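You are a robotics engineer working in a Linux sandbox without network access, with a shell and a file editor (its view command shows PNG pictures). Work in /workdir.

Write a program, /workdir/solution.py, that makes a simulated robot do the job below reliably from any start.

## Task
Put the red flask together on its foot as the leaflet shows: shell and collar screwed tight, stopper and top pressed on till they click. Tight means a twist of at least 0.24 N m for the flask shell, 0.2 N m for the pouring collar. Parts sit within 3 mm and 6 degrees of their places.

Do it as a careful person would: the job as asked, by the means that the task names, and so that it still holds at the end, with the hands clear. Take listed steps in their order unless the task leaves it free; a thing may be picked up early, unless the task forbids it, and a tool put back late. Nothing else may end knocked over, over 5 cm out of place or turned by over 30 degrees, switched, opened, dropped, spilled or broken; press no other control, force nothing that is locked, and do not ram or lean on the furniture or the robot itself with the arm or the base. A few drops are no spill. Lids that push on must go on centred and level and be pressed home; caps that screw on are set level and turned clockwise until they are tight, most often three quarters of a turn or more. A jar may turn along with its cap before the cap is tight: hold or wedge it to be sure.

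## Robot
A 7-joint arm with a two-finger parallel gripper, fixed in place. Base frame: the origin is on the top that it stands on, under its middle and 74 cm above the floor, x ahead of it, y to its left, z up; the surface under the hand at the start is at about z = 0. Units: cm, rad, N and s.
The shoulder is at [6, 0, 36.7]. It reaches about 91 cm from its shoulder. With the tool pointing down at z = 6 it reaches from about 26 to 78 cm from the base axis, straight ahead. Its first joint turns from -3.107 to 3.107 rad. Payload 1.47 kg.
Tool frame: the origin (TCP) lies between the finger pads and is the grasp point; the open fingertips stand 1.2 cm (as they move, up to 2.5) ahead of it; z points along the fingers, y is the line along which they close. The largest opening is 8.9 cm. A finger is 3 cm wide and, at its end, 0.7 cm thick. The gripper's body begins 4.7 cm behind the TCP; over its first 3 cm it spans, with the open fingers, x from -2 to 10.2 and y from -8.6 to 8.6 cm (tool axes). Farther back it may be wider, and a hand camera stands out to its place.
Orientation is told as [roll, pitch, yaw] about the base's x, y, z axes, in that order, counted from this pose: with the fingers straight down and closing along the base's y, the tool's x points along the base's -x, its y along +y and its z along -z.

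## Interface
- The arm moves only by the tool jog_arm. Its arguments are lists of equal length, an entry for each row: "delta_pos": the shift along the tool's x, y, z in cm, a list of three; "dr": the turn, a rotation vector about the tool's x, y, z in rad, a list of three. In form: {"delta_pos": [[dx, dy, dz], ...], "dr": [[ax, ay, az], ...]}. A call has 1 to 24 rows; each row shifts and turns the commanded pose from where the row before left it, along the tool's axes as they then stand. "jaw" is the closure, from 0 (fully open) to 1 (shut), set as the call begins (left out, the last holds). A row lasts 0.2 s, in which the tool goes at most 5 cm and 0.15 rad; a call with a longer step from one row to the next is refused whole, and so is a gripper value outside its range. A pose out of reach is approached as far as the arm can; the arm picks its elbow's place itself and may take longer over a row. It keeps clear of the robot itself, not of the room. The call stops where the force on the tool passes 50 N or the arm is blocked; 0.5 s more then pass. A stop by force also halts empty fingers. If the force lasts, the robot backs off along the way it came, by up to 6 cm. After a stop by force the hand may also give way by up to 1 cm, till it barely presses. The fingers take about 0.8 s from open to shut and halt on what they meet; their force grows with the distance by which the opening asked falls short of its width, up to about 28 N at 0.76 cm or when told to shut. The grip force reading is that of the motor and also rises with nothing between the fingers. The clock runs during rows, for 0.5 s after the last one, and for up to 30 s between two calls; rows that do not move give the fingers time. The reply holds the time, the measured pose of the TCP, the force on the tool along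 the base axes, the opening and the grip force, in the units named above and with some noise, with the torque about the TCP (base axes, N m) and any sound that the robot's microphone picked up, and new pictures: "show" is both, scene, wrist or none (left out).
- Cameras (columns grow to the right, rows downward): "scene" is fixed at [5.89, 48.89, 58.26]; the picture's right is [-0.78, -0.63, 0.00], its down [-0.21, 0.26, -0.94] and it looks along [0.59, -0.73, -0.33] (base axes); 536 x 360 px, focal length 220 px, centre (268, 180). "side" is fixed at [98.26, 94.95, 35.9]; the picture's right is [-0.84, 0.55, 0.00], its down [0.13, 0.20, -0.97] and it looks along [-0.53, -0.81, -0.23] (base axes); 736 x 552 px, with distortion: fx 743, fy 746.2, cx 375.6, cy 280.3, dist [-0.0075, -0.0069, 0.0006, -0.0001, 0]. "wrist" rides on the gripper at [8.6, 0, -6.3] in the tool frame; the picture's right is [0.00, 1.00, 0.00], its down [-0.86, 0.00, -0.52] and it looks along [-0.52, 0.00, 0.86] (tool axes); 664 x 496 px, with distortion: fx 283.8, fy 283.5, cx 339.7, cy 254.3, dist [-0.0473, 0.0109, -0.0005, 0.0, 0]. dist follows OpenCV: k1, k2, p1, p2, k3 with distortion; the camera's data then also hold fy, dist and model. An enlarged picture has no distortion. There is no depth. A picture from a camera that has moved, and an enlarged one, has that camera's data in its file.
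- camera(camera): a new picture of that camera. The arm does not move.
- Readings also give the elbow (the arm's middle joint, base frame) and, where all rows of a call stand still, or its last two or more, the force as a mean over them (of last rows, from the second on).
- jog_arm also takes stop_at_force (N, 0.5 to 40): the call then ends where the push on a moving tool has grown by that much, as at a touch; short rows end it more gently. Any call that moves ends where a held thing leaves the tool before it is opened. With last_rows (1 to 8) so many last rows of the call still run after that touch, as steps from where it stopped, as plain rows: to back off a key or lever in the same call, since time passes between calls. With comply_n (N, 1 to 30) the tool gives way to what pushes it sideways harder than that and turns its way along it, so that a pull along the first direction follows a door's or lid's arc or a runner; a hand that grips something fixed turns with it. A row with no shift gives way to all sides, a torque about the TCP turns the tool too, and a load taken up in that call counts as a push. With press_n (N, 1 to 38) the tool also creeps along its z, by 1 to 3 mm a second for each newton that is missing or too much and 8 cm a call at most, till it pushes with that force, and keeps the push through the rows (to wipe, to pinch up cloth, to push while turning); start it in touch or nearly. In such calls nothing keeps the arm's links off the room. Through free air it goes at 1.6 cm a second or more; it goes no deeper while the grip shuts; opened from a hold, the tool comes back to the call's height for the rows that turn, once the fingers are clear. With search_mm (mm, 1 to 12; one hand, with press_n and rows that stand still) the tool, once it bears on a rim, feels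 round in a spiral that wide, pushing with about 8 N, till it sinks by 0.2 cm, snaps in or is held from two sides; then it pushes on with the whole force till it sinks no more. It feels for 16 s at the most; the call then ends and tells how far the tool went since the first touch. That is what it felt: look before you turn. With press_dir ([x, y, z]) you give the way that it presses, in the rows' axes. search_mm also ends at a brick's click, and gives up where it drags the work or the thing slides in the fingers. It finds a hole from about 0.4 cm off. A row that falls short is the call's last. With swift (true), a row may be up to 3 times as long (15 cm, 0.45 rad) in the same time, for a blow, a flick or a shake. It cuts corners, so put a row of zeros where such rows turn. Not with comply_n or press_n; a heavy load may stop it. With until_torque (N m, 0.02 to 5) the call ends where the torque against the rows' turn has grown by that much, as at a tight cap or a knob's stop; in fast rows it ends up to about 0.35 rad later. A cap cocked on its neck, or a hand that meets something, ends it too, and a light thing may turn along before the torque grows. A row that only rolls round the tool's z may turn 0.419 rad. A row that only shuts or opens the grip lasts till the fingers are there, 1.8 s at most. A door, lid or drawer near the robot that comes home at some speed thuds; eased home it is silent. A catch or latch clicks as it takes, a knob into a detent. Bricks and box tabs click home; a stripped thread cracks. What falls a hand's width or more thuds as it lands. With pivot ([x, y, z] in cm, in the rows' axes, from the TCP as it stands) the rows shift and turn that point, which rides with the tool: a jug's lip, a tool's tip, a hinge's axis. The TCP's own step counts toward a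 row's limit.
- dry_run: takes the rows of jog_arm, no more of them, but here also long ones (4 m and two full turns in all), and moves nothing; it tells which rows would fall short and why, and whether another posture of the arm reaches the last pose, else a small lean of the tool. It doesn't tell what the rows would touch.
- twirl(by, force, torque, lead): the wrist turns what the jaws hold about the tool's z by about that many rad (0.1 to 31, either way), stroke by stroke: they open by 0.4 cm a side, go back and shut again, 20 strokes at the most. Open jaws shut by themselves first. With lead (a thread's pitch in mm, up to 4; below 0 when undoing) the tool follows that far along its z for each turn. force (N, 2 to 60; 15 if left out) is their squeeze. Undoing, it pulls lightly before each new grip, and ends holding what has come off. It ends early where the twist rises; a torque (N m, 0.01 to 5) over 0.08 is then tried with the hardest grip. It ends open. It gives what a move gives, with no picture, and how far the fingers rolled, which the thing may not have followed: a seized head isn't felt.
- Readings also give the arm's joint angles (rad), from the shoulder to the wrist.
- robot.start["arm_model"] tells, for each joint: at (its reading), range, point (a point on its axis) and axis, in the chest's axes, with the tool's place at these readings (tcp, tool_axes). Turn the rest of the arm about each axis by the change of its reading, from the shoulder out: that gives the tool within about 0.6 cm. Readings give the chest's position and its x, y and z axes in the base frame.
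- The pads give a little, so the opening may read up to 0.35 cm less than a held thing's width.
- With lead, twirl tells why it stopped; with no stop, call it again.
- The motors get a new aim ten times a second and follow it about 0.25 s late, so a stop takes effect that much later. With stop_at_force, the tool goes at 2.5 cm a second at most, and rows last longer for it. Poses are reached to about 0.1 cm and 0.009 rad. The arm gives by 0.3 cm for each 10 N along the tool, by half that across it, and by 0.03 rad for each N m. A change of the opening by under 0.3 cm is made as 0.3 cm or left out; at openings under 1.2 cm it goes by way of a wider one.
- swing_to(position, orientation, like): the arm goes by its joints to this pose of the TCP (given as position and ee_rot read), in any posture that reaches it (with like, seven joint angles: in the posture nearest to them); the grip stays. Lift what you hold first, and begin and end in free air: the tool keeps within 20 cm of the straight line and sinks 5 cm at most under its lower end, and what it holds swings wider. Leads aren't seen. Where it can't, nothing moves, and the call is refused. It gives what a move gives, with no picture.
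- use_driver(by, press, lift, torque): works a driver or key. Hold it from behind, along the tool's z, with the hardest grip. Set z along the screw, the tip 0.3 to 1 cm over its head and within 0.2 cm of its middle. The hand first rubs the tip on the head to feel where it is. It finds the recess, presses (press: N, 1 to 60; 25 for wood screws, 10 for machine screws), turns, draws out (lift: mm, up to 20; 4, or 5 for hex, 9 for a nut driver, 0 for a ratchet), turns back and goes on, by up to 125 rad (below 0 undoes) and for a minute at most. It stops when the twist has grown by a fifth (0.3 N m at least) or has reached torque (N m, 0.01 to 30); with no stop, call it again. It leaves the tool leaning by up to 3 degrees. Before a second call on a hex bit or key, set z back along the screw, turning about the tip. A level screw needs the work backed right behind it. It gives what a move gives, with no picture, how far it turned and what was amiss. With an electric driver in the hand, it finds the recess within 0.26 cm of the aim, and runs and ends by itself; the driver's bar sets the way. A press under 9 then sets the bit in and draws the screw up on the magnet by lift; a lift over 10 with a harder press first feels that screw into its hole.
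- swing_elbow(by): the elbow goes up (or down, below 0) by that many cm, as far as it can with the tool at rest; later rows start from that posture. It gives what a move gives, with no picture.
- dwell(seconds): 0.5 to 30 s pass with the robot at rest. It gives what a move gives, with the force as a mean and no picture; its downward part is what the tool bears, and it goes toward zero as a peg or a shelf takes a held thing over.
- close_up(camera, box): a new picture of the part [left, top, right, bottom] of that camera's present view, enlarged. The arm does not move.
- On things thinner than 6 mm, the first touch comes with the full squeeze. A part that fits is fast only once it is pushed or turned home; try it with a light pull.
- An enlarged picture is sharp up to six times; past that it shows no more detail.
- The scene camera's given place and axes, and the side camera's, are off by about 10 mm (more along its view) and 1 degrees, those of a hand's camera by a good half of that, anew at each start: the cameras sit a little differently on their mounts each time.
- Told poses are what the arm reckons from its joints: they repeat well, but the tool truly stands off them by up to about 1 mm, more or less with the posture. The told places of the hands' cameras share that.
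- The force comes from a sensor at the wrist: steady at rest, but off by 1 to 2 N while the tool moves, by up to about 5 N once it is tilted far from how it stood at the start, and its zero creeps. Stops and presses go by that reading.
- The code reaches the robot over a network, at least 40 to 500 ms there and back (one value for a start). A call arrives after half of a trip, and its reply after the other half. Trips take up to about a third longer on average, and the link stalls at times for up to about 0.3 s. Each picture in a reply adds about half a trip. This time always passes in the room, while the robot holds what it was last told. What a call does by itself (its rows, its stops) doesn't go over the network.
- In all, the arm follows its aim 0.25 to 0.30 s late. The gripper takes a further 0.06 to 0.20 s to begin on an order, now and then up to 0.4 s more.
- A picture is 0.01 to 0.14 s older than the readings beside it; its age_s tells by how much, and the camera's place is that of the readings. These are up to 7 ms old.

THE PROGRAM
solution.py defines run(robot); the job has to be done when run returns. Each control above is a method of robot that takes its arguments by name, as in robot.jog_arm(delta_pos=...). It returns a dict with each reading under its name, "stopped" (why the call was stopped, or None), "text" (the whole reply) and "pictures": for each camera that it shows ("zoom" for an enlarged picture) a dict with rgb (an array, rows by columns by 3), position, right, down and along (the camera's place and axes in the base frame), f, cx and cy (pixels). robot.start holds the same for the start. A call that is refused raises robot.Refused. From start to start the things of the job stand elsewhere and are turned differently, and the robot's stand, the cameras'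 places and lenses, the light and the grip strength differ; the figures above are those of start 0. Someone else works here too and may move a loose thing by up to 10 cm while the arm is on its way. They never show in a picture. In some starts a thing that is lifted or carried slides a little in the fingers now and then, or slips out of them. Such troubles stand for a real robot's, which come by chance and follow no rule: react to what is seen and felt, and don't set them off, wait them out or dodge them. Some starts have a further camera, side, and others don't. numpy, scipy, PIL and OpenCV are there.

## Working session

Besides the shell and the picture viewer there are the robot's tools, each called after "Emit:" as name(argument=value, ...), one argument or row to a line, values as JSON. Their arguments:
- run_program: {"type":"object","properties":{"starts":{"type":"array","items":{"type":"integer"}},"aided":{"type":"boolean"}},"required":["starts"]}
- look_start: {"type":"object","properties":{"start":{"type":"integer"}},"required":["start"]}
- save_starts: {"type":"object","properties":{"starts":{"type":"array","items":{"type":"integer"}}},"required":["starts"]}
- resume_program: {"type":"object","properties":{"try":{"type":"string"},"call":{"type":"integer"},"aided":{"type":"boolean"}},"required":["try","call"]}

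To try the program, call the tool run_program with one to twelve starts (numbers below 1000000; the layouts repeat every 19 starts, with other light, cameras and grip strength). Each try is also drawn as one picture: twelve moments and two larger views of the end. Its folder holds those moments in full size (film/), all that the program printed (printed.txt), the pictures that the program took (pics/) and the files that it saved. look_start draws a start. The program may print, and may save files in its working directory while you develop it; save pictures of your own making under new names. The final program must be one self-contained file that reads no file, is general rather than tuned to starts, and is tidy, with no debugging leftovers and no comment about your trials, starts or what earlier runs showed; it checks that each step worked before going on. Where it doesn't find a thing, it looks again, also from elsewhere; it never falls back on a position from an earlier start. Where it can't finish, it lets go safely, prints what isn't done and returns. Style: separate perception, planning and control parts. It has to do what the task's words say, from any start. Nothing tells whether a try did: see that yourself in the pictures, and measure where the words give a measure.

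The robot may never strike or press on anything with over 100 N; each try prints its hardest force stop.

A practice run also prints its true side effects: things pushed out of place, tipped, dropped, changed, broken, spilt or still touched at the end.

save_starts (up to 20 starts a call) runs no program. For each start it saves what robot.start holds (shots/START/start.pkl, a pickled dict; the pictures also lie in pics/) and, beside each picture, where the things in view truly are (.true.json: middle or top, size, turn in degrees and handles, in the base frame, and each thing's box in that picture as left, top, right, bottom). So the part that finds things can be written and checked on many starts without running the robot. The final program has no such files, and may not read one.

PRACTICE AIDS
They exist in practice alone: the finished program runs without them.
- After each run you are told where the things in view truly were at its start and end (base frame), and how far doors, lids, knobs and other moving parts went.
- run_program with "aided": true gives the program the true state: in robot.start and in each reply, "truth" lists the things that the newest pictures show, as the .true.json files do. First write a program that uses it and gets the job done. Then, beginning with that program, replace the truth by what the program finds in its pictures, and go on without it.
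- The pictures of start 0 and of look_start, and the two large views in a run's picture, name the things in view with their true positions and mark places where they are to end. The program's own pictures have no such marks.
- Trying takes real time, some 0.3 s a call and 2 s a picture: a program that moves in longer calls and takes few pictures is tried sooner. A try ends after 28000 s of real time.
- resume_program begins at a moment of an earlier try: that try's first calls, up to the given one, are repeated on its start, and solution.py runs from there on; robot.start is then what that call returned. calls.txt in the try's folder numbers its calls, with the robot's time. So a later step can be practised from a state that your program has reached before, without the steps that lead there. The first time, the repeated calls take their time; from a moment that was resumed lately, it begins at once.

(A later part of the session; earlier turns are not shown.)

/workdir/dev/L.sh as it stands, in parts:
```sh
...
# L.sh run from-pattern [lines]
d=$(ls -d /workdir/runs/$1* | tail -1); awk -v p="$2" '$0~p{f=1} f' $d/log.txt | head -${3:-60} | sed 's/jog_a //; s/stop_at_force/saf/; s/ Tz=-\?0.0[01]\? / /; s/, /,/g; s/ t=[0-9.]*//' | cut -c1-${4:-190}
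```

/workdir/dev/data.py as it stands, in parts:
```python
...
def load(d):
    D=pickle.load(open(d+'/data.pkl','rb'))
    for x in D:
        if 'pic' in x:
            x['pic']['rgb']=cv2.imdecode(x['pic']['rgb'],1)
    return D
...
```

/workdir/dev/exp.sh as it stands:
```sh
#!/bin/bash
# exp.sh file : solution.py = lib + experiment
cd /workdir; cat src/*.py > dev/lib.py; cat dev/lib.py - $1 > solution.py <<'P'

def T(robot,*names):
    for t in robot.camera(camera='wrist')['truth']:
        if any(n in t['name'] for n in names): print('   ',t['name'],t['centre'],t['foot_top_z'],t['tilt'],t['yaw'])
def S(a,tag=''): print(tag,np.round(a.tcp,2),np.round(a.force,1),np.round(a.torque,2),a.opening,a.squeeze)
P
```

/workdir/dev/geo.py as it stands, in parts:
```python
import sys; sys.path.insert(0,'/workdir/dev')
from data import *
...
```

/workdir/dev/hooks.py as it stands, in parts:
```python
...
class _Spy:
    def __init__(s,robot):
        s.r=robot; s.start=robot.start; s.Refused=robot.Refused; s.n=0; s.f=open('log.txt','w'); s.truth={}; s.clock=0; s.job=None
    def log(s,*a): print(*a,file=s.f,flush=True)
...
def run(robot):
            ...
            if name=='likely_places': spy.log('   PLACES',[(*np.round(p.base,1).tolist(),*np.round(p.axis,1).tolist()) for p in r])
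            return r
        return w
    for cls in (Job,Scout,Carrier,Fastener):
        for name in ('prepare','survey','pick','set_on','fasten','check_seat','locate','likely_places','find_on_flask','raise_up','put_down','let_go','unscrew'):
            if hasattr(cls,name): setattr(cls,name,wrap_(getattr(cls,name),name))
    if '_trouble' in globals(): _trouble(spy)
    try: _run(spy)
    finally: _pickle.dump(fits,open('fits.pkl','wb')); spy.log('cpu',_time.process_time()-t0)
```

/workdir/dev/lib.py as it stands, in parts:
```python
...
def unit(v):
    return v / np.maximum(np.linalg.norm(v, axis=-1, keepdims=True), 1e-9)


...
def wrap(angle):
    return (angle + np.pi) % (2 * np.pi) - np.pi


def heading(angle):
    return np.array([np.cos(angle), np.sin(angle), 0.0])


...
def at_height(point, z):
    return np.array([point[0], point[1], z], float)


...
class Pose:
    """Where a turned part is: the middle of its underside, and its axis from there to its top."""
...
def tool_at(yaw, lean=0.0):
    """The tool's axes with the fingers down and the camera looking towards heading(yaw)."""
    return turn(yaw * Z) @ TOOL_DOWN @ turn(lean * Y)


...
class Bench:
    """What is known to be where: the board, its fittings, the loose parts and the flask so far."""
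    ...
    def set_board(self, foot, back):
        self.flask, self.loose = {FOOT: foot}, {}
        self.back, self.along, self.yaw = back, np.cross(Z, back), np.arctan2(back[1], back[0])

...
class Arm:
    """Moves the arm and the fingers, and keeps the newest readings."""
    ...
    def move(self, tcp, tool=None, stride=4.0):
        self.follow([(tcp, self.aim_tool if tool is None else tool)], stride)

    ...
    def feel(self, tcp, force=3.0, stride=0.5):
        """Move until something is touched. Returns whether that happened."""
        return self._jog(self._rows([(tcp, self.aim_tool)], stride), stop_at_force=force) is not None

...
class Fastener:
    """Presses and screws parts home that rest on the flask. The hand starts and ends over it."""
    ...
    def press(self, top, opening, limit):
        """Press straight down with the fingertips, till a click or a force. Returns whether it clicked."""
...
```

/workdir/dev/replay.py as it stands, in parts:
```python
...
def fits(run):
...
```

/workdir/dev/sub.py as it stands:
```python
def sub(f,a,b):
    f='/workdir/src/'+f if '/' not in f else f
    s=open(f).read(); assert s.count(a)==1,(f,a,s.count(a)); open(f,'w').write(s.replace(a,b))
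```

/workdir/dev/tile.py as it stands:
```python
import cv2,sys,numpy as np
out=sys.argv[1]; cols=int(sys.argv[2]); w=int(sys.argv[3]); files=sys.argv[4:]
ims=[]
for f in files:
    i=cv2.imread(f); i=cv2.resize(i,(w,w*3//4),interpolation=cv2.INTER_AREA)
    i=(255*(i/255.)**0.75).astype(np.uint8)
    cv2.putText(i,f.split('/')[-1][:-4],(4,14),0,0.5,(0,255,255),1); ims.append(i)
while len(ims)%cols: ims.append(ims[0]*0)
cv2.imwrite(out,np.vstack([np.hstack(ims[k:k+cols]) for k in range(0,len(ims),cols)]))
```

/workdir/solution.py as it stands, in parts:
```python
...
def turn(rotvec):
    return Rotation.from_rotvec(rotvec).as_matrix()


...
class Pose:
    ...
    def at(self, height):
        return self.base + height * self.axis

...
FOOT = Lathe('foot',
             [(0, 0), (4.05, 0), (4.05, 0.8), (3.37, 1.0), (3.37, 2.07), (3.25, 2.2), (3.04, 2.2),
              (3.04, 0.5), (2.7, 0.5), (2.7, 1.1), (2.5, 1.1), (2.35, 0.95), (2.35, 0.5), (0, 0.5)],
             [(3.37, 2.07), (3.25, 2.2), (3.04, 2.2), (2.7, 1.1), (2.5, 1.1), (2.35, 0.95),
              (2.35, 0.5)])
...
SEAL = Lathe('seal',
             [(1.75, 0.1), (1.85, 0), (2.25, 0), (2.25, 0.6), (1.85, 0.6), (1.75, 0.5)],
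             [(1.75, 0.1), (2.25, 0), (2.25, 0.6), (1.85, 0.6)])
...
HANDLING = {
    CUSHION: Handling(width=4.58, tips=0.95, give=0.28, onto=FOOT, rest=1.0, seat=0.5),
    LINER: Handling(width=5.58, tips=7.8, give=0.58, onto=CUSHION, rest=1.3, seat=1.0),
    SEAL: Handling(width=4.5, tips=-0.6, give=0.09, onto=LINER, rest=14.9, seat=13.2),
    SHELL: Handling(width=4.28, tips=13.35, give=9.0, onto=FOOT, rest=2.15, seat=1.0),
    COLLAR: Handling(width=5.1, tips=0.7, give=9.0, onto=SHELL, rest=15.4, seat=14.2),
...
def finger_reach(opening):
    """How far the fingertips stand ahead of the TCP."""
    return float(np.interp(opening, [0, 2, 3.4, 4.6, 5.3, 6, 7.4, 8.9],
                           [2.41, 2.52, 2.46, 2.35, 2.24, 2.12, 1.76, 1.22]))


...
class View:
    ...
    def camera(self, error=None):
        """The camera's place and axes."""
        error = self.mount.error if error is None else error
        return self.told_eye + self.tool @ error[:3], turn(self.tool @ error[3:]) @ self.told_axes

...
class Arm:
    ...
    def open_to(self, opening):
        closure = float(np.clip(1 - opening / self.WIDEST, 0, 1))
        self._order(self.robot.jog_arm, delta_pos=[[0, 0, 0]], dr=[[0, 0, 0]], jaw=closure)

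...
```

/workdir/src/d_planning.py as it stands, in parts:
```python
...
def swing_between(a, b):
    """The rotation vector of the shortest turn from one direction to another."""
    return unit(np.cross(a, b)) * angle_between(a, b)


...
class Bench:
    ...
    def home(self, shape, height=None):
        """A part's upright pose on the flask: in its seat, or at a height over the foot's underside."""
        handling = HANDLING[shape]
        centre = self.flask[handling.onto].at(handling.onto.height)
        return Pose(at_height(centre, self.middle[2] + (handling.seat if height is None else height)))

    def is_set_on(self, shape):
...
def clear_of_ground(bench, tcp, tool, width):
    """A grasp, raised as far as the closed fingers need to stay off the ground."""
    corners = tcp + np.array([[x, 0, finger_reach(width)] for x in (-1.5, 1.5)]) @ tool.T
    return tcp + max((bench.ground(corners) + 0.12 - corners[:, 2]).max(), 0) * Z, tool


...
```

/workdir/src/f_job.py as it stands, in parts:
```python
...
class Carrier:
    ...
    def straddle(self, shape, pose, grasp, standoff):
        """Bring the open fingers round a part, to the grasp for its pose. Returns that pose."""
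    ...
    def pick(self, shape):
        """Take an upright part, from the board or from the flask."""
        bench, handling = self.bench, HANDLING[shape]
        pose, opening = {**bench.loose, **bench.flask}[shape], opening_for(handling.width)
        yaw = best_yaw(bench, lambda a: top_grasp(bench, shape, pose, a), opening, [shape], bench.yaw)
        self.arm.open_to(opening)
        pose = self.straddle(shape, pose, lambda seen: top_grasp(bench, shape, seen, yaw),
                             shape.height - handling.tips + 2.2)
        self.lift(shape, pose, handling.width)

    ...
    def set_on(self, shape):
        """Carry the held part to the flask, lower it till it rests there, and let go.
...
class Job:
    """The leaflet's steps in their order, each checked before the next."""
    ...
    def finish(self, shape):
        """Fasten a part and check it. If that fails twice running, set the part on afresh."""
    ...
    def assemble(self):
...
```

```bash
cd /workdir && awk '/== pick seal/{f=1} /== pick shell/{f=0} f' runs/030_start16/log.txt | grep -v GLANCE | sed 's/jog_a //; s/stop_at_force/saf/; s/ Tz=-\?0.0[01]\? / /; s/, /,/g; s/ t=[0-9.]*//; s/ j7=[-0-9.]*//; s/ e=\[[^]]*\]//' | cut -c1-150 | awk '{k=$1; if(k~/^FIT/ && k==last && $3<0.41) next; last=k; print}' | sed -n '12,150p'
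```

```text
121 dwell seconds=0.5 p=[60.71,31.33,5.25] F=[-0.1,-0.4,0.2] w=4.45 g=1.1
122 n=7 p=[60.72,31.32,7.03] F=[0.2,-0.4,-0.2] w=4.45 g=0.3
   FIT@123 seal 0.65 ev 48 base [60.77,31.35,5.25] axis [0.007,0.01,1.0] moved [-0.02,0.06,0.06] err [0.08,0.05,0.05] tilt 1
== set_on seal (call 124)
125 n=22 p=[49.21,11.78,20.32] F=[0.2,0.0,0.0] w=4.4 g=0.1
   FIT@126 seal 0.18 ev -46 base [48.98,12.29,17.96] axis [0.071,-0.068,0.995] moved [0.54,0.11,0.58] err [-0.3,0.47,1.56] tilt 22
!! set_on Mishap('it is not seen in the fingers')
== let_go (call 126)
== put_down (call 126)
127 n=18 p=[51.44,26.5,6.54] F=[0.1,-0.1,0.0] w=4.4 g=0.0
128 saf=2.5 n=12 p=[51.45,26.6,4.82] F=[0.2,-0.3,0.0] w=4.4 g=0.3 TOUCH
129 jaw=0.34 n=1 p=[51.45,26.6,4.81] F=[0.0,-0.2,0.1] w=5.89 g=0.1
130 jaw=0.17 n=1 p=[51.45,26.6,4.81] F=[0.2,-0.3,0.0] w=7.39 g=0.1
131 n=10 p=[51.44,26.54,23.1] F=[0.1,-0.4,0.0] w=7.39 g=0.1
== locate seal (call 131)
132 jaw=0.0 n=1 p=[51.44,26.54,23.08] F=[0.3,-0.6,-0.1] w=8.88 g=0.1
133 n=10 p=[37.69,3.42,32.47] F=[0.1,-0.4,-0.2] w=8.88 g=0.0
135 n=8 p=[57.81,22.96,32.42] F=[0.4,-0.3,0.2] w=8.88 g=0.1
137 n=4 p=[47.73,13.16,32.45] F=[0.3,-0.5,0.3] w=8.88 g=0.1
== likely_places seal   (call 138)
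   PLACES [(60.7,31.0,2.5,0.0,0.0,1.0),(35.1,-2.2,2.5,0.0,0.0,1.0),(40.9,-1.2,3.5,0.0,0.0,1.0),(18.9,-3.0,2.5,0.0,0.0,1.0),(53.7,7.6,3.5,0.0,0.0,1.0)]
   FIT@139 seal 0.25 ev -35 base [61.44,31.35,2.5] axis [0.0,0.0,1.0] moved [-0.21,0.76,-0.01] err [12.14,19.55,-13.9] tilt 22
   FIT@140 seal 0.15 ev -58 base [35.29,-2.0,2.49] axis [0.0,0.0,1.0] moved [0.06,0.26,0.01] err [-14.01,-13.8,-13.91] tilt 22
   FIT@141 seal 0.17 ev -54 base [40.93,-1.24,3.49] axis [0.0,0.0,1.0] moved [0.0,-0.02,-0.0] err [-8.37,-13.04,-12.91] tilt 22
   FIT@142 seal 0.20 ev -47 base [18.93,-3.04,2.49] axis [0.0,0.0,1.0] moved [-0.0,-0.02,-0.0] err [-30.37,-14.84,-13.91] tilt 22
   FIT@143 seal 0.00 ev -0 base [53.74,7.57,3.49] axis [0.0,0.0,1.0] moved [0.0,0.0,0.0] err [4.44,-4.23,-12.91] tilt 22
144 n=9 p=[60.8,30.89,22.96] F=[0.5,-0.5,0.1] w=8.88 g=0.1
   FIT@145 seal 0.26 ev -35 base [60.91,31.06,2.48] axis [0.0,0.0,1.0] moved [-0.06,0.18,0.01] err [11.61,19.26,-13.92] tilt 22
146 n=11 p=[35.24,-2.37,22.93] F=[0.5,-0.7,0.3] w=8.88 g=0.0
   FIT@147 seal 0.14 ev -63 base [35.24,-2.46,2.49] axis [0.0,0.0,1.0] moved [-0.23,-0.09,-0.0] err [-14.06,-14.26,-13.91] tilt 22
148 n=2 p=[41.11,-1.27,22.94] F=[0.3,-0.5,0.3] w=8.88 g=0.2
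   FIT@149 seal 0.16 ev -57 base [41.62,-1.78,3.49] axis [0.0,0.0,1.0] moved [-0.87,0.1,-0.0] err [-7.68,-13.58,-12.91] tilt 22
150 n=6 p=[20.91,-3.02,22.94] F=[0.3,-0.3,0.2] w=8.88 g=0.2 out of reach,approached as far as the arm can: row 6 (row 6: the arm would meet the robot'
   FIT@151 seal 0.18 ev -55 base [17.77,-1.94,2.48] axis [0.0,0.0,1.0] moved [1.6,-0.08,0.01] err [-31.53,-13.74,-13.92] tilt 22
152 n=10 p=[53.81,7.59,22.79] F=[0.3,-0.2,0.1] w=8.88 g=0.1
   FIT@153 seal 0.12 ev -21 base [52.6,8.84,3.48] axis [0.0,0.0,1.0] moved [1.7,0.06,0.02] err [3.3,-2.96,-12.92] tilt 22
== find_on_flask seal (call 153)
154 n=3 p=[49.23,11.95,22.52] F=[0.2,-0.4,0.0] w=8.88 g=0.1
   FIT@155 seal 0.31 ev -17 base [49.29,11.94,15.76] axis [0.036,-0.088,0.995] moved [-0.06,0.06,-0.07] err [-0.0,0.11,-0.65] tilt 22
   FIT@155 seal 0.73 ev 56 base [49.2,11.94,16.52] axis [0.32,-0.199,0.926] moved [-0.08,0.02,-0.82] err [-0.0,0.08,0.1] tilt 22
== fasten seal  (call 155)
156 jaw=0.57 n=1 p=[49.23,11.9,22.5] F=[0.1,-0.5,0.3] w=3.76 g=0.1
157 n=1 p=[49.21,11.93,22.71] F=[0.1,0.0,0.4] w=3.76 g=0.1
158 dwell seconds=0.5 p=[49.22,11.92,22.71] F=[0.0,-0.2,0.3] w=3.76 g=0.0
159 saf=2 n=17 p=[49.24,11.93,19.85] F=[0.2,-0.4,0.1] w=3.76 g=0.1 TOUCH
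160 n=1 p=[49.13,11.95,19.68] F=[-0.1,-0.2,1.0] w=3.81 g=0.4
161 n=1 p=[49.26,11.97,19.67] F=[-0.3,-0.3,3.9] w=3.81 g=0.4
162 n=1 p=[49.28,12.0,19.63] F=[-0.5,-0.1,6.8] w=3.84 g=1.3
163 n=1 p=[49.25,11.97,19.58] F=[-0.5,0.0,8.7] w=3.87 g=2.1
164 n=1 p=[49.33,11.97,19.53] F=[-0.8,-0.2,12.0] w=3.92 g=2.4
165 n=1 p=[49.33,11.97,19.5] F=[-1.1,0.1,15.4] w=4.0 g=3.9
166 n=1 p=[49.25,11.98,19.5] F=[-0.8,-0.3,17.1] w=4.0 g=4.0
167 n=1 p=[49.26,11.99,19.47] F=[-1.0,-0.3,20.1] w=4.08 g=6.2
168 n=1 p=[49.34,11.95,19.47] F=[-1.6,-0.2,23.2] Tz=0.02 w=4.13 g=6.5
169 n=1 p=[49.28,11.99,19.41] F=[-1.2,-0.5,26.7] w=4.16 g=7.6
170 n=5 p=[49.21,11.94,19.49] F=[0.1,-0.4,1.1] w=3.92 g=2.7
171 n=3 p=[49.16,11.9,20.55] F=[0.4,-0.4,0.1] w=3.76 g=0.1 stopped in row 3: the held thing left the tool; the commanded pose is now the measured one
172 n=1 p=[49.21,11.99,20.99] F=[0.4,-0.5,0.2] w=3.76 g=0.0
   -> fasten True
== check_seat seal (call 172)
   FIT@173 seal 0.33 ev -14 base [49.33,11.91,16.07] axis [-0.09,0.087,0.992] moved [-0.12,0.07,-0.38] err [-0.1,0.14,-0.23] tilt 19
   FIT@173 seal 0.69 ev 43 base [49.26,11.97,16.4] axis [0.271,-0.171,0.947] moved [-0.03,0.06,0.12] err [-0.05,0.11,0.09] tilt 19
   -> check_seat False
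== fasten seal  (call 173)
174 n=4 p=[49.22,11.96,20.97] F=[0.1,-0.2,0.2] w=3.76 g=0.1
175 jaw=0.57 n=1 p=[49.22,11.98,20.98] F=[0.2,-0.3,0.1] w=3.76 g=0.0
176 dwell seconds=0.5 p=[49.22,11.98,20.98] F=[0.1,-0.4,0.1] w=3.76 g=0.1
177 saf=2 n=11 p=[49.23,11.96,19.25] F=[0.4,-0.4,-1.1] w=3.84 g=1.1 TOUCH
178 n=1 p=[49.26,11.96,19.23] F=[0.2,-0.3,1.4] w=3.84 g=1.6
179 n=1 p=[49.12,11.94,18.98] F=[0.9,0.0,2.1] w=3.84 g=1.7
180 n=1 p=[49.29,11.95,18.88] F=[0.2,-0.4,3.7] w=3.84 g=1.7
181 n=1 p=[49.3,11.97,18.84] F=[0.1,-1.0,6.1] w=3.84 g=1.8
182 n=1 p=[49.3,11.95,18.79] F=[0.1,-1.4,9.0] w=3.84 g=2.0
183 n=1 p=[49.27,11.9,18.75] F=[0.4,-1.4,10.6] w=3.87 g=2.1
184 n=1 p=[49.28,11.9,18.68] F=[0.6,-1.5,13.1] Tz=-0.02 w=3.92 g=4.4
185 n=1 p=[49.31,11.9,18.61] F=[0.4,-2.1,15.2] w=3.97 g=4.8
186 n=1 p=[49.29,11.91,18.56] F=[0.5,-2.1,16.7] w=4.0 g=5.8
187 n=1 p=[49.3,11.99,18.51] F=[0.5,-2.7,19.7] w=4.08 g=7.6
188 n=1 p=[49.35,11.95,18.44] F=[0.4,-2.9,23.1] w=4.13 g=8.8
189 n=1 p=[49.34,11.91,18.4] F=[0.6,-2.8,24.6] w=4.16 g=9.5
190 n=1 p=[49.37,11.91,18.39] F=[1.0,-3.4,27.5] w=4.16 g=12.5
191 n=1 p=[49.32,11.92,18.38] F=[1.2,-3.1,28.6] w=4.19 g=13.6
192 n=1 p=[49.29,11.89,18.34] F=[1.4,-3.1,31.7] w=4.24 g=14.0
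193 n=1 p=[49.33,11.88,18.28] F=[0.3,-2.7,35.1] w=4.4 g=18.3
194 n=1 p=[49.33,11.92,18.25] F=[-0.1,-3.3,37.2] Tz=0.02 w=4.45 g=19.8
195 n=7 p=[49.26,11.99,18.74] F=[0.1,-0.6,3.5] w=3.81 g=0.9 stopped in row 7: the held thing left the tool; the commanded pose is now the measured one
196 n=1 p=[49.33,11.95,18.61] F=[0.2,-1.4,7.1] w=3.87 g=1.2
197 n=3 p=[49.22,11.95,19.79] F=[0.4,-0.2,0.0] w=3.81 g=0.0
   -> fasten True
== check_seat seal (call 197)
198 n=1 p=[49.12,11.94,20.98] F=[0.7,-0.2,0.2] w=3.81 g=0.1
   FIT@199 seal 0.30 ev -18 base [49.28,12.01,15.83] axis [-0.002,-0.022,1.0] moved [0.1,0.01,-0.14] err [-0.12,0.2,-0.67] tilt 26
   FIT@199 seal 0.68 ev 51 base [49.29,11.93,16.55] axis [0.304,-0.313,0.9] moved [-0.0,0.04,-0.15] err [-0.02,0.04,0.02] tilt 26
   -> check_seat False
== pick seal (call 199)
200 jaw=0.27 n=1 p=[49.13,11.95,20.96] F=[0.7,-0.2,0.0] w=6.48 g=0.0
201 n=16 p=[50.84,10.41,23.0] F=[0.5,-0.1,-0.2] w=6.48 g=0.0
203 n=1 p=[50.83,10.32,21.08] F=[0.5,-0.3,0.0] w=6.48 g=0.1
   FIT@204 seal 0.78 ev 72 base [49.29,12.01,16.57] axis [0.31,-0.306,0.9] moved [0.06,0.05,0.01] err [-0.02,0.12,0.04] tilt 26
205 n=1 p=[50.9,10.38,21.09] F=[0.4,-0.5,0.0] w=6.48 g=0.0
206 n=1 p=[50.85,10.48,21.21] F=[0.6,-0.4,-0.1] w=6.48 g=0.0
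207 saf=4 n=7 p=[49.79,11.49,18.16] F=[0.4,-0.4,-0.3] w=6.48 g=0.1
   FIT@208 seal 0.69 ev 52 base [49.31,12.0,16.58] axis [0.309,-0.305,0.901] moved [-0.01,0.01,-0.01] err [-0.0,0.11,0.05] tilt 26
209 n=1 p=[49.79,11.48,18.17] F=[0.4,-0.4,-0.1] w=6.48 g=0.0
210 dwell seconds=0.5 p=[49.79,11.48,18.17] F=[0.4,-0.3,-0.2] Tz=0.02 w=6.48 g=0.0
211 jaw=0.5 n=1 p=[49.87,11.45,18.16] F=[0.4,-0.6,-0.2] w=4.48 g=2.3
212 jaw=0.44 n=1 p=[49.87,11.45,18.16] F=[0.3,-0.4,-0.2] w=4.96 g=0.0
213 jaw=0.5 n=1 p=[49.87,11.45,18.16] F=[0.3,-0.3,0.0] w=4.48 g=2.2
214 jaw=0.44 n=1 p=[49.87,11.45,18.15] F=[0.4,-0.5,-0.3] w=4.96 g=0.0
215 jaw=0.5 n=1 p=[49.87,11.45,18.15] F=[0.4,-0.5,0.0] w=4.48 g=3.1
216 jaw=0.44 n=1 p=[49.87,11.46,18.14] F=[0.3,-0.4,-0.2] w=4.96 g=0.1
217 jaw=0.5 n=1 p=[49.87,11.45,18.15] F=[0.5,-0.3,-0.1] Tz=0.02 w=4.51 g=3.0
218 jaw=0.44 n=1 p=[49.87,11.46,18.14] F=[0.3,-0.1,-0.3] Tz=0.02 w=4.96 g=0.1
219 jaw=0.5 n=1 p=[49.87,11.46,18.14] F=[0.5,-0.4,0.0] Tz=0.02 w=4.48 g=2.4
220 jaw=0.44 n=1 p=[49.86,11.46,18.13] F=[0.5,-0.4,-0.3] Tz=0.02 w=4.96 g=0.1
221 jaw=0.5 n=1 p=[49.87,11.46,18.14] F=[0.4,-0.4,-0.1] w=4.48 g=3.6
222 jaw=0.44 n=1 p=[49.86,11.46,18.13] F=[0.3,-0.4,-0.4] w=4.96 g=0.0
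223 jaw=0.5 n=1 p=[49.87,11.45,18.22] F=[0.4,-0.6,-0.2] w=4.51 g=2.3
224 dwell seconds=0.5 p=[49.86,11.45,18.22] F=[0.3,-0.8,-0.2] w=4.51 g=2.8
225 n=1 p=[49.86,11.45,18.22] F=[0.4,-0.6,-0.2] w=4.51 g=2.8
226 dwell seconds=0.5 p=[49.86,11.45,18.22] F=[0.4,-0.7,-0.3] w=4.51 g=2.5
227 n=7 p=[49.8,11.43,20.02] F=[0.5,-0.3,-0.2] Tz=0.02 w=4.35 g=0.1
   FIT@228 seal 0.33 ev -16 base [49.05,12.38,17.45] axis [0.286,-0.284,0.915] moved [-0.03,0.15,1.02] err [-0.07,0.39,1.02] tilt 21
   FIT@228 seal 0.44 ev 6 base [49.03,12.07,17.28] axis [0.229,-0.229,0.946] moved [-0.23,-0.08,1.09] err [-0.1,0.1,0.86] tilt 21
   FIT@228 seal 0.46 ev 8 base [49.04,12.11,16.4] axis [0.3,-0.306,0.903] moved [-0.65,-0.03,1.09] err [-0.07,0.12,-0.03] tilt 21
   FIT@228 seal 0.43 ev 4 base [49.05,12.06,17.2] axis [0.224,-0.222,0.949] moved [-0.29,-0.07,0.35] err [-0.08,0.09,0.78] tilt 21
== set_on seal (call 229)
230 n=10 p=[48.7,12.51,22.43] F=[0.3,-0.2,-0.1] w=4.35 g=0.0
   FIT@231 seal 0.21 ev -45 base [48.64,12.26,17.95] axis [0.061,-0.062,0.996] moved [0.49,-0.14,0.77] err [-0.54,0.34,1.55] tilt 21
!! set_on Mishap('it is not seen in the fingers')
== let_go (call 231)
== put_down (call 231)
232 n=17 p=[50.74,27.13,8.24] F=[0.5,-0.3,-0.1] w=4.35 g=0.0
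233 saf=2.5 n=12 p=[50.78,27.16,5.26] F=[0.4,-0.5,0.1] w=4.35 g=0.2
234 jaw=0.34 n=1 p=[50.79,27.16,5.25] F=[0.5,-0.8,-0.1] w=5.84 g=0.0
235 jaw=0.18 n=1 p=[50.79,27.16,5.25] F=[0.5,-0.4,-0.1] w=7.36 g=0.0
236 n=9 p=[50.82,27.1,23.01] F=[0.5,-0.3,-0.2] w=7.36 g=0.0
== locate seal (call 236)
237 jaw=0.0 n=1 p=[50.84,27.11,23.02] F=[0.6,-0.2,0.0] w=8.83 g=0.2
```

```bash
cd /workdir && awk '/== pick cushion/{c++} c==2 && !/== pick liner/{print} /== pick liner/{exit}' runs/030_start108/log.txt | grep -v GLANCE | sed 's/jog_a //; s/stop_at_force/saf/; s/, /,/g; s/ j7=[-0-9.]*//; s/ e=\[[^]]*\]//' | cut -c1-150 | sed -n '8,13p;22,40p'; grep -B3 -A12 "!! set_on" runs/030_start107/log.txt | cut -c1-200
```

```text
61 saf=4 n=7 t=101.6 p=[47.63,17.73,5.61] F=[-0.2,-0.3,0.0] Tz=0.0 w=6.59 g=0.0
   FIT@62 cushion 0.67 ev 80 base [47.55,17.72,2.41] axis [0.0,0.0,1.0] moved [0.0,-0.0,-0.02] err [-0.05,-0.08,0.01] tilt 0
63 n=1 t=103.1 p=[47.5,17.74,5.61] F=[-0.1,-0.2,0.1] Tz=0.0 w=6.59 g=0.0
64 jaw=0.52 n=1 t=104.6 p=[47.52,17.73,5.63] F=[-0.1,-0.2,0.5] Tz=0.0 w=4.35 g=1.7
65 n=7 t=106.7 p=[47.53,17.76,7.47] F=[-0.1,-0.1,-0.4] Tz=-0.01 w=4.35 g=1.4
   FIT@66 cushion 0.67 ev 74 base [47.48,17.71,4.27] axis [0.002,-0.003,1.0] moved [0.03,-0.09,-0.02] err [-0.12,0.01,0.07] tilt 0
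!! set_on Mishap('it is not seen in the fingers')
== let_go (call 69)
== put_down (call 69)
70 n=10 t=114.9 p=[51.14,19.59,7.64] F=[0.0,0.1,-0.2] Tz=-0.01 w=4.28 g=0.1
71 saf=2.5 n=12 t=117.0 p=[51.17,19.57,6.31] F=[0.2,-0.2,0.0] Tz=0.0 w=4.28 g=0.0 TOUCH
72 jaw=0.35 n=1 t=118.2 p=[51.18,19.54,6.41] F=[0.2,-0.1,0.0] Tz=0.0 w=5.8 g=0.1
73 jaw=0.18 n=1 t=119.6 p=[51.18,19.54,6.41] F=[0.1,-0.1,-0.1] Tz=0.0 w=7.28 g=0.2
74 n=9 t=122.2 p=[51.11,19.59,22.99] F=[0.1,-0.2,0.1] Tz=0.0 w=7.28 g=0.1
== locate cushion (call 74)
75 jaw=0.0 n=1 t=123.5 p=[51.12,19.6,22.97] F=[0.4,-0.2,0.2] Tz=0.0 w=8.88 g=0.1
76 n=10 t=126.2 p=[37.64,-3.88,32.43] F=[0.0,-0.1,0.2] Tz=0.0 w=8.88 g=0.2
78 n=8 t=128.9 p=[57.54,15.96,32.42] F=[0.3,-0.2,0.2] Tz=0.0 w=8.88 g=0.1
80 n=4 t=131.6 p=[47.71,6.08,32.47] F=[-0.1,-0.4,0.2] Tz=-0.01 w=8.88 g=0.0
== likely_places cushion   (call 81)
   PLACES [(47.2,15.4,2.4,0.0,0.0,1.0),(49.0,-2.4,2.4,0.0,0.0,1.0)]
   FIT@82 cushion 0.75 ev 108 base [47.5,15.48,2.38] axis [0.0,0.0,1.0] moved [-0.13,0.24,0.05] err [-0.1,-0.02,-0.02] tilt 0
   FIT@150 shell 0.57 ev 113 base [33.16, -12.72, 2.98] axis [0.064, -0.071, 0.995] moved [-0.2, -0.03, 1.33] err [0.53, -0.55, 0.45] tilt 1
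== set_on shell (call 151)
152 jog_a n=24 t=183.4 p=[33.03,-12.6,20.38] e=[0.002,-0.002,-0.785] F=[-0.4,0.3,0.6] Tz=-0.01 w=0.0 g=21.3 j7=-2.779 stopped in row 1: the held thing left the tool; the commanded pose is now the meas
!! set_on Mishap('it slipped out of the fingers')
== let_go (call 152)
153 jog_a jaw=0.83 n=1 t=184.4 p=[33.03,-12.59,20.37] e=[0.002,-0.002,-0.785] F=[-0.5,0.3,0.3] Tz=0.0 w=1.49 g=0.1 j7=-2.779
154 jog_a n=2 t=185.4 p=[33.01,-12.62,24.39] e=[0.002,-0.004,-0.785] F=[-0.4,0.5,0.6] Tz=0.01 w=1.49 g=0.0 j7=-2.773
== locate shell (call 154)
155 jog_a jaw=0.0 n=1 t=187.0 p=[33.02,-12.62,24.4] e=[0.002,-0.002,-0.785] F=[-0.4,0.4,0.3] Tz=0.01 w=8.88 g=0.1 j7=-2.773
156 jog_a n=6 t=189.0 p=[34.13,-0.21,32.36] e=[0.002,-0.004,-0.785] F=[-0.4,0.3,0.3] Tz=0.0 w=8.88 g=0.2 j7=-2.466
158 jog_a n=8 t=191.3 p=[54.03,19.56,32.34] e=[-0.003,0.0,-0.787] F=[-0.4,0.5,0.2] Tz=0.01 w=8.88 g=0.0 j7=-1.895
160 jog_a n=4 t=192.8 p=[44.02,9.61,32.38] e=[0.002,0.0,-0.787] F=[-0.7,-0.1,0.2] Tz=0.01 w=8.88 g=0.1 j7=-2.203
== likely_places shell   (call 161)
   PLACES [(33.6, -13.0, 2.4, 0.0, 0.0, 1.0), (33.6, -12.2, 17.2, 0.0, 0.0, -1.0), (69.4, 2.8, 14.8, 0.0, 0.0, -1.0), (71.8, 1.4, 0.0, 0.0, 0.0, 1.0), (81.2, -5.6, 14.8, 0.0, 0.0, -1.0)]
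162 jog_a n=10 t=205.5 p=[33.51,-13.06,23.0] e=[0.0,0.0,-0.787] F=[-0.4,0.3,0.3] Tz=0.01 w=8.88 g=0.0 j7=-2.793
   FIT@163 shell 0.69 ev 217 base [33.18, -12.8, 2.5] axis [0.0, 0.0, 1.0] moved [0.44, -0.13, -0.09] err [-0.02, 0.0, 0.1] tilt 0
```

```bash
cd /workdir && cat > dev/V.sh <<'EOF'
#!/bin/bash
# V.sh run from to [width] : compact log between two patterns
d=$(ls -d /workdir/runs/$1* | tail -1); awk -v p="$2" -v q="$3" '$0~p{f=1} f&&$0~q&&n>0{exit} f{n++;print}' $d/log.txt | grep -v GLANCE | sed 's/jog_a //; s/stop_at_force/saf/; s/ Tz=-\?0.0[012]\? / /; s/, /,/g; s/ t=[0-9.]*//; s/ j7=[-0-9.]*//; s/; the commanded.*//' | awk '{k=$1; if(k~/^FIT/ && k==last && $3<0.41) next; last=k; print}' | cut -c1-${4:-150}
EOF
chmod +x dev/V.sh; dev/V.sh 030_start16 "^25[0-9] " "pick shell" | sed 's/ e=\[[^]]*\]//' | tail -34; python3 dev/tile.py /tmp/t.png 3 420 $(ls runs/030_start16/fit_155*.jpg | tail -1) $(ls runs/030_start16/fit_199*.jpg | tail -1) $(ls runs/030_start16/fit_208*.jpg | tail -1)
```

```text
251 n=6 p=[34.86,-2.2,23.07] F=[0.5,-0.3,-0.3] w=8.83 g=0.2
   FIT@252 seal 0.13 ev -65 base [34.94,-2.23,2.49] axis [0.0,0.0,1.0] moved [0.0,-0.0,0.0] err [-14.26,-14.13,-13.91] tilt 21
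== find_on_flask seal (call 252)
253 n=7 p=[49.14,12.02,22.74] F=[0.3,-0.5,-0.2] w=8.83 g=0.0
   FIT@254 seal 0.33 ev -11 base [49.21,11.99,15.57] axis [0.036,0.018,0.999] moved [0.03,0.04,0.12] err [0.02,0.09,-0.83] tilt 21
   FIT@254 seal 0.73 ev 53 base [49.19,12.12,16.51] axis [0.061,-0.356,0.932] moved [0.07,0.06,-0.81] err [0.01,0.11,0.09] tilt 21
== fasten seal  (call 254)
255 jaw=0.57 n=1 p=[49.11,11.97,22.73] F=[0.2,-0.3,-0.1] w=3.76 g=0.1
256 n=1 p=[49.17,11.9,22.62] F=[0.5,-0.6,-0.2] w=3.76 g=0.1
257 dwell seconds=0.5 p=[49.19,11.92,22.64] F=[0.4,-0.4,-0.1] w=3.76 g=0.1
258 saf=2 n=17 p=[49.18,12.01,20.0] F=[0.3,-0.4,0.2] w=3.76 g=0.1 TOUCH
259 n=1 p=[49.23,11.89,19.9] F=[0.6,-0.1,2.3] w=3.81 g=0.5
260 n=1 p=[49.15,11.97,19.77] F=[0.9,-0.4,3.1] w=3.81 g=0.6
261 n=1 p=[49.24,11.99,19.71] F=[0.9,0.0,5.7] w=3.81 g=0.9
262 n=1 p=[49.3,12.04,19.62] F=[0.8,0.1,7.7] w=3.87 g=1.7
263 n=1 p=[49.27,11.97,19.59] F=[1.0,0.6,10.6] w=3.92 g=2.9
264 n=1 p=[49.31,11.98,19.57] F=[0.5,0.5,12.2] w=3.97 g=2.8
265 n=1 p=[49.31,11.99,19.54] F=[0.2,0.3,15.4] w=4.0 g=4.0
266 n=1 p=[49.21,11.97,19.19] F=[0.0,0.2,13.1] Tz=0.03 w=3.87 g=2.4
267 n=1 p=[49.07,11.9,18.73] F=[0.8,0.2,9.5] w=3.84 g=1.2
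268 n=1 p=[49.18,11.89,18.61] F=[-0.4,-0.1,11.6] w=3.84 g=1.4
269 n=1 p=[49.22,11.99,18.6] F=[-1.0,-1.0,15.3] w=3.87 g=2.3
270 n=1 p=[49.28,11.96,18.57] F=[-2.0,-1.1,19.0] w=3.92 g=4.1
271 n=1 p=[49.25,11.98,18.56] F=[-1.2,-1.3,20.8] w=3.97 g=5.1
272 n=1 p=[49.25,11.95,18.55] F=[-1.3,-0.6,23.7] w=4.0 g=5.7
273 n=1 p=[49.3,11.94,18.53] F=[-2.2,-1.0,27.7] w=4.03 g=7.0
274 n=5 p=[49.14,11.99,18.67] F=[1.0,0.0,1.6] w=3.81 g=0.8
275 n=3 p=[49.2,11.99,19.09] F=[0.7,-0.5,0.1] w=3.76 g=0.0 stopped in row 1: the held thing left the tool
276 n=3 p=[49.18,11.98,20.13] F=[0.7,-0.3,-0.2] w=3.76 g=0.1
   -> fasten True
== check_seat seal (call 276)
277 n=1 p=[49.2,11.89,20.98] F=[0.5,-0.4,-0.1] w=3.76 g=0.0
   FIT@278 seal 0.79 ev 45 base [49.25,11.88,15.67] axis [-0.0,0.002,1.0] moved [-0.09,-0.01,0.02] err [0.05,0.08,0.07] tilt 0
   -> check_seat True
```

View /tmp/t.png

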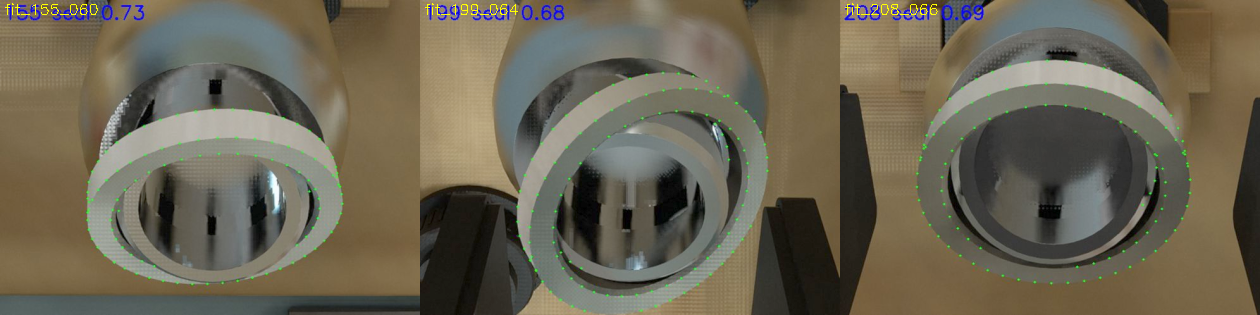

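```bash
cd /workdir && cat > /tmp/e2.py <<'P'
REL,OPEN,OFF=np.radians(45),3.7,0.0
def run(robot):
    b=Bench(); b.set_board(Pose(np.array([49.1,11.85,2.45])),heading(-np.pi/4)); a=Arm(robot,b); f=Fastener(a,b)
    axis=np.array([0.32,-0.199,0.926]); high=unit(at_height(-axis,0)); ang=np.arctan2(high[1],high[0])
    yaw=min([wrap(ang+np.pi/2+s*REL+k*np.pi) for s in(1,-1) for k in(0,1)],key=lambda y:abs(wrap(y-a.yaw-0.3)))
    a.move(a.aim_tcp,tool_at(yaw))
    push=a.push; out=[]
    def p(*x): push(*x); out.append((round(a.tcp[2],2),round(a.force[2])))
    a.push=p
    f.press(np.array([49.2,11.92,16.25])+OFF*high,OPEN,26); print(out)
    T(robot,'seal','liner')
P
dev/exp.sh /tmp/e2.py
```

```text
(no output)
```

Emit:
resume_program(
  try="030_start16",
  call=155,
  aided=true,
)

```text
start 16: the program ran to its end; ended at 226 s after 20 calls; force stops 0; side effects: none; picture: runs/031_start16/film.png
truly, at the start (base frame, cm): rubber cushion middle [54.0, 25.2, 3.3], turned -135.0 degrees; glass liner middle [44.4, -1.3, 9.3], turned -135.0 degrees; neck seal middle [60.7, 31.2, 3.7], turned -135.0 degrees; flask shell middle [36.6, -9.1, 9.8], turned -135.0 degrees; pouring collar middle [35.6, 7.6, 3.7], turned -135.0 degrees; flask stopper middle [29.2, 1.2, 4.2], turned -135.0 degrees; flask top middle [63.9, 21.0, 4.8], turned -135.0 degrees; flask foot middle [49.0, 11.8, 3.5], turned -135.0 degrees; flask board middle [49.0, 11.8, 1.8], turned -135.0 degrees
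truly, at the end (base frame, cm): rubber cushion middle [49.2, 11.7, 3.8], turned -158.0 degrees; glass liner middle [49.2, 11.6, 10.2], turned -68.0 degrees; neck seal middle [49.3, 11.6, 16.6], turned -133.0 degrees; flask shell middle [36.6, -9.1, 9.8], turned -135.0 degrees; pouring collar middle [35.6, 7.6, 3.7], turned -135.0 degrees; flask stopper middle [29.2, 1.2, 4.2], turned -135.0 degrees; flask top middle [63.9, 21.0, 4.8], turned -135.0 degrees; flask foot middle [49.1, 11.8, 3.5], turned -135.0 degrees; flask board middle [49.0, 11.8, 1.8], turned -135.0 degrees; flask leaflet middle [84.3, 10.7, 13.3], turned -135.0 degrees
[(np.float64(19.95), 3), (np.float64(19.94), 5), (np.float64(19.89), 7), (np.float64(19.75), 8), (np.float64(19.63), 10), (np.float64(19.6), 12), (np.float64(19.52), 18), (np.float64(19.48), 17), (np.float64(19.46), 22), (np.float64(19.44), 24), (np.float64(19.43), 28)]
    glass liner [49.2, 11.6, 10.2] [3.4, 17.1] 0 -68.0
    neck seal [49.3, 11.6, 16.6] [15.4, 17.8] 19 -133.0
```

```bash
cd /workdir && python3 - <<'EOF'
import sys; sys.path.insert(0,'/workdir/dev')
from sub import sub
# record the job's state at each call, for resumed experiments
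sub('/workdir/dev/hooks.py','''            s.n+=1
''','''            if s.job and s.job.bench.flask:
                b=s.job.bench; P=lambda d:{k.name:(v.base.tolist(),v.axis.tolist()) for k,v in d.items()}; h=s.job.arm.held
                s.states[s.n]=dict(flask=P(b.flask),loose=P(b.loose),lost=[x.name for x in b.lost],fell=[x.name for x in b.fell],peg=None if b.peg is None else b.peg.tolist(),back=b.back.tolist(),mount=s.job.scout.eyes.mount.error.tolist(),to_do=[x.name for x in s.job.to_do],held=P({h[0]:h[1]}) if h else {})
            s.n+=1
''')
sub('/workdir/dev/hooks.py','s.job=None','s.job=None; s.states={}')
sub('/workdir/dev/hooks.py',"finally: _pickle.dump(fits","finally: _pickle.dump(spy.states,open('states.pkl','wb')); _pickle.dump(fits")
EOF
cat > dev/res.py <<'EOF'
# res.py run call [expfile] : solution.py = lib + hooks, restored to the job's state at that call; expfile may define experiment(job,robot)
import sys,glob,pickle,subprocess
subprocess.run(['/workdir/dev/build.sh','dev'])
if sys.argv[1].endswith('.txt'): st=eval(open(sys.argv[1]).read())
else: st=pickle.load(open(sorted(glob.glob('/workdir/runs/'+sys.argv[1]+'*'))[-1]+'/states.pkl','rb'))[int(sys.argv[2])]
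exp=open(sys.argv[3]).read() if len(sys.argv)>3 else ''
open('/workdir/solution.py','a').write('''
_ST=%r
def T(robot,*names):
    for t in robot.camera(camera='wrist')['truth']:
        if any(n in t['name'] for n in names): print('   ',t['name'],t['centre'],t['foot_top_z'],t['tilt'],t['yaw'])
def S(a,tag=''): print(tag,np.round(a.tcp,2),np.round(a.force,1),a.twist,a.opening)
def experiment(job,robot): job.assemble(); print('assembled')
%s
def _run(robot):
    robot.start={**robot.r.dwell(seconds=0.5),'pictures':robot.r.camera(camera='wrist')['pictures']}
    job=Job(robot); robot.job=job; b=job.bench; N={s.name:s for s in (FOOT,*HANDLING)}
    P=lambda d:{N[k]:Pose(np.array(v[0]),np.array(v[1])) for k,v in d.items()}
    b.set_board(None,np.array(_ST['back'])); b.flask=P(_ST['flask']); b.loose=P(_ST['loose']); b.lost=[N[x] for x in _ST['lost']]; b.fell={N[x] for x in _ST['fell']}
    b.peg=None if _ST['peg'] is None else np.array(_ST['peg']); job.scout.eyes.mount.error=np.array(_ST['mount']); job.to_do=[N[x] for x in _ST['to_do']]
    for item in P(_ST['held']).items(): job.arm.held=item
    job.prepare=lambda:None
    try: experiment(job,robot)
    except Stuck as e: print('STUCK',e)
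'''%(st,exp))
EOF
python3 - <<'EOF'
import pickle,numpy as np
F=pickle.load(open('/workdir/runs/030_start16/fits.pkl','rb'))
f=[f for f in F if f['n']==155][-1]
o={n:(b.tolist(),a.tolist()) for n,b,a in f['others']}
fl={k:o.pop(k) for k in('foot','cushion','liner')}; fl['seal']=(f['pose'][0].tolist(),f['pose'][1].tolist())
open('/tmp/st16.txt','w').write(repr(dict(flask=fl,loose=o,lost=[],fell=[],peg=[60.7,31.2,3.4],back=[.7071,-.7071,0],mount=f['error'].tolist(),to_do=['seal','shell','collar','stopper','top'],held={})))
EOF
python3 - <<'EOF'
import sys; sys.path.insert(0,'/workdir/dev')
from sub import sub
sub('d_planning.py','''    handling = HANDLING[shape]
    tool = turn(swing_between(Z, pose.axis)) @ tool_at(yaw)
    return clear_of_ground(bench, pose.at(handling.tips + finger_reach(handling.width)), tool, handling.width)
''','''    width, tips = HANDLING[shape].width, HANDLING[shape].tips
    if shape is SEAL and shape in bench.flask:
        tips = -0.1   # the liner's shoulder lies just below
    tool = turn(swing_between(Z, pose.axis)) @ tool_at(yaw)
    return clear_of_ground(bench, pose.at(tips + finger_reach(width)), tool, width)
''')
sub('f_job.py','''        self.arm.open_to(opening)
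        pose = self.straddle(shape, pose, lambda seen: top_grasp''','''        if shape is SEAL and pose.tilt > 0.2:   # squeezed across its slope, it would clamp the neck
            slope = np.arctan2(pose.axis[1], pose.axis[0])
            yaw = bench.yaw + wrap(2 * (slope + np.pi / 2 - bench.yaw - 0.6)) / 2 + 0.6
        self.arm.open_to(opening)
        pose = self.straddle(shape, pose, lambda seen: top_grasp''')
EOF
cat > /tmp/e3.py <<'P'
def experiment(job,robot):
    try:
        job.carrier.pick(SEAL); T(robot,'seal','liner')
        job.carrier.set_on(SEAL); T(robot,'seal','liner')
        job.finish(SEAL); T(robot,'seal','liner')
    except Mishap as e: print(e)
P
python3 dev/res.py /tmp/st16.txt 0 /tmp/e3.py
```

```text
(no output)
```

Emit:
resume_program(
  try="030_start16",
  call=155,
  aided=true,
)

```text
start 16: the program ran to its end; ended at 272 s after 55 calls; force stops 0; side effects: none; picture: runs/032_start16/film.png
truly, at the start (base frame, cm): rubber cushion middle [54.0, 25.2, 3.3], turned -135.0 degrees; glass liner middle [44.4, -1.3, 9.3], turned -135.0 degrees; neck seal middle [60.7, 31.2, 3.7], turned -135.0 degrees; flask shell middle [36.6, -9.1, 9.8], turned -135.0 degrees; pouring collar middle [35.6, 7.6, 3.7], turned -135.0 degrees; flask stopper middle [29.2, 1.2, 4.2], turned -135.0 degrees; flask top middle [63.9, 21.0, 4.8], turned -135.0 degrees; flask foot middle [49.0, 11.8, 3.5], turned -135.0 degrees; flask board middle [49.0, 11.8, 1.8], turned -135.0 degrees
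truly, at the end (base frame, cm): rubber cushion middle [49.2, 11.9, 3.8], turned -158.0 degrees; glass liner middle [49.3, 11.9, 10.2], turned -69.0 degrees; neck seal middle [49.2, 11.8, 16.7], turned 121.0 degrees; flask shell middle [36.6, -9.1, 9.8], turned -135.0 degrees; pouring collar middle [35.6, 7.6, 3.7], turned -135.0 degrees; flask stopper middle [29.2, 1.2, 4.2], turned -135.0 degrees; flask top middle [63.9, 21.0, 4.8], turned -135.0 degrees; flask foot middle [49.1, 11.8, 3.5], turned -135.0 degrees; flask board middle [49.0, 11.8, 1.8], turned -135.0 degrees; flask leaflet middle [84.3, 10.7, 13.3], turned -135.0 degrees
    glass liner [49.0, 11.9, 10.2] [3.4, 17.1] 0 -68.0
    neck seal [49.2, 11.9, 18.5] [17.2, 19.8] 22 -133.0
    glass liner [49.0, 11.9, 10.2] [3.4, 17.1] 0 -68.0
    neck seal [49.1, 11.8, 16.7] [15.5, 17.9] 22 124.0
    glass liner [49.3, 11.9, 10.2] [3.4, 17.1] 0 -69.0
    neck seal [49.2, 11.8, 16.7] [15.3, 18.0] 21 121.0
```

```bash
cd /workdir && dev/V.sh 032 "pick seal" "fasten" 170 | head -40
```

```text
== pick seal (call 0)
1 jaw=0.27 n=1 p=[49.23,11.92,22.52] e=[-0.003,0.005,-0.803] F=[0.2,-0.3,0.1] w=6.48 g=0.0
2 n=24 p=[50.38,11.12,23.0] e=[-0.007,-0.248,2.621] F=[0.1,-0.3,0.3] w=6.48 g=0.0
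3 n=13 p=[51.01,10.76,22.99] e=[0.386,0.007,1.01] F=[-0.1,-0.4,0.0] w=6.48 g=0.2
5 n=1 p=[51.0,10.74,21.71] e=[0.386,0.005,1.014] F=[0.5,-0.3,0.0] w=6.48 g=0.1
   FIT@6 seal 0.74 ev 67 base [49.16,11.88,16.56] axis [0.321,-0.199,0.926] moved [0.07,0.02,-0.03] err [-0.04,0.02,0.13] tilt 22
7 n=1 p=[50.96,10.66,21.84] e=[0.384,0.006,1.014] F=[0.4,-0.5,0.0] w=6.48 g=0.0
8 n=1 p=[51.0,10.76,21.7] e=[0.393,-0.004,1.014] F=[0.2,-0.3,0.2] w=6.48 g=0.0
9 saf=4 n=7 p=[49.89,11.48,18.59] e=[0.393,-0.005,1.014] F=[0.4,-0.1,0.3] w=6.48 g=0.0
   FIT@10 seal 0.66 ev 49 base [49.13,11.86,16.52] axis [0.321,-0.199,0.926] moved [0.04,0.01,0.04] err [-0.08,0.0,0.1] tilt 22
11 n=1 p=[49.83,11.39,18.53] e=[0.393,-0.005,1.014] F=[0.2,-0.1,0.1] w=6.48 g=0.0
12 dwell seconds=0.5 p=[49.83,11.4,18.54] e=[0.393,-0.005,1.014] F=[0.4,-0.3,-0.1] w=6.48 g=0.0
13 jaw=0.5 n=1 p=[49.84,11.39,18.56] e=[0.393,-0.005,1.014] F=[0.5,-0.2,0.4] w=4.48 g=1.8
14 jaw=0.44 n=1 p=[49.84,11.39,18.55] e=[0.393,-0.005,1.014] F=[0.4,-0.1,-0.2] w=4.96 g=0.0
15 jaw=0.5 n=1 p=[49.85,11.39,18.57] e=[0.391,-0.005,1.014] F=[0.8,-0.3,0.3] w=4.45 g=2.5
16 dwell seconds=0.5 p=[49.85,11.39,18.57] e=[0.392,-0.005,1.014] F=[0.6,-0.4,0.5] w=4.45 g=2.2
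17 n=7 p=[49.88,11.42,20.43] e=[0.391,-0.005,1.014] F=[0.2,-0.6,0.0] Tz=-0.04 w=4.4 g=0.6
   FIT@18 seal 0.60 ev 39 base [49.05,11.78,18.53] axis [0.331,-0.182,0.926] moved [0.15,0.09,-0.12] err [-0.06,-0.17,0.31] tilt 22
== set_on seal (call 20)
21 n=24 p=[49.58,11.65,21.42] e=[-0.075,-0.195,2.964] F=[0.4,-0.5,-0.1] w=4.4 g=0.9
22 n=24 p=[49.2,11.81,21.09] e=[-0.035,0.028,-1.513] F=[0.3,-0.6,0.1] w=4.4 g=0.8
23 n=9 p=[49.13,11.9,20.64] e=[0.009,-0.019,-0.787] F=[0.3,-0.5,0.3] w=4.4 g=1.0
   FIT@24 seal 0.61 ev 39 base [49.09,12.03,18.55] axis [0.003,-0.008,1.0] moved [0.02,-0.07,-0.01] err [-0.11,0.23,0.25] tilt 1
25 n=2 p=[49.19,11.95,19.62] e=[0.007,-0.026,-0.789] F=[0.6,-0.4,0.1] w=4.4 g=0.8
26 n=1 p=[49.21,11.82,19.61] e=[0.009,-0.026,-0.789] F=[0.4,-0.3,-0.1] w=4.4 g=0.3
27 saf=2 n=3 p=[49.18,11.88,18.96] e=[0.007,-0.026,-0.789] F=[0.7,-0.8,0.8] w=4.4 g=1.1
28 jaw=0.4 n=1 p=[49.17,11.88,18.95] e=[0.007,-0.026,-0.789] F=[0.7,-0.5,0.0] w=5.31 g=0.0
29 n=2 p=[49.14,11.88,21.27] e=[0.003,0.003,-0.787] F=[0.7,-0.4,0.1] w=5.31 g=0.0
   FIT@30 seal 0.28 ev -24 base [49.06,12.04,16.41] axis [0.094,-0.145,0.985] moved [0.09,-0.04,0.46] err [-0.02,0.19,0.01] tilt 22
   FIT@30 seal 0.54 ev 22 base [49.06,12.07,16.62] axis [0.211,-0.3,0.93] moved [0.05,-0.06,0.26] err [0.03,0.18,0.2] tilt 22
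```

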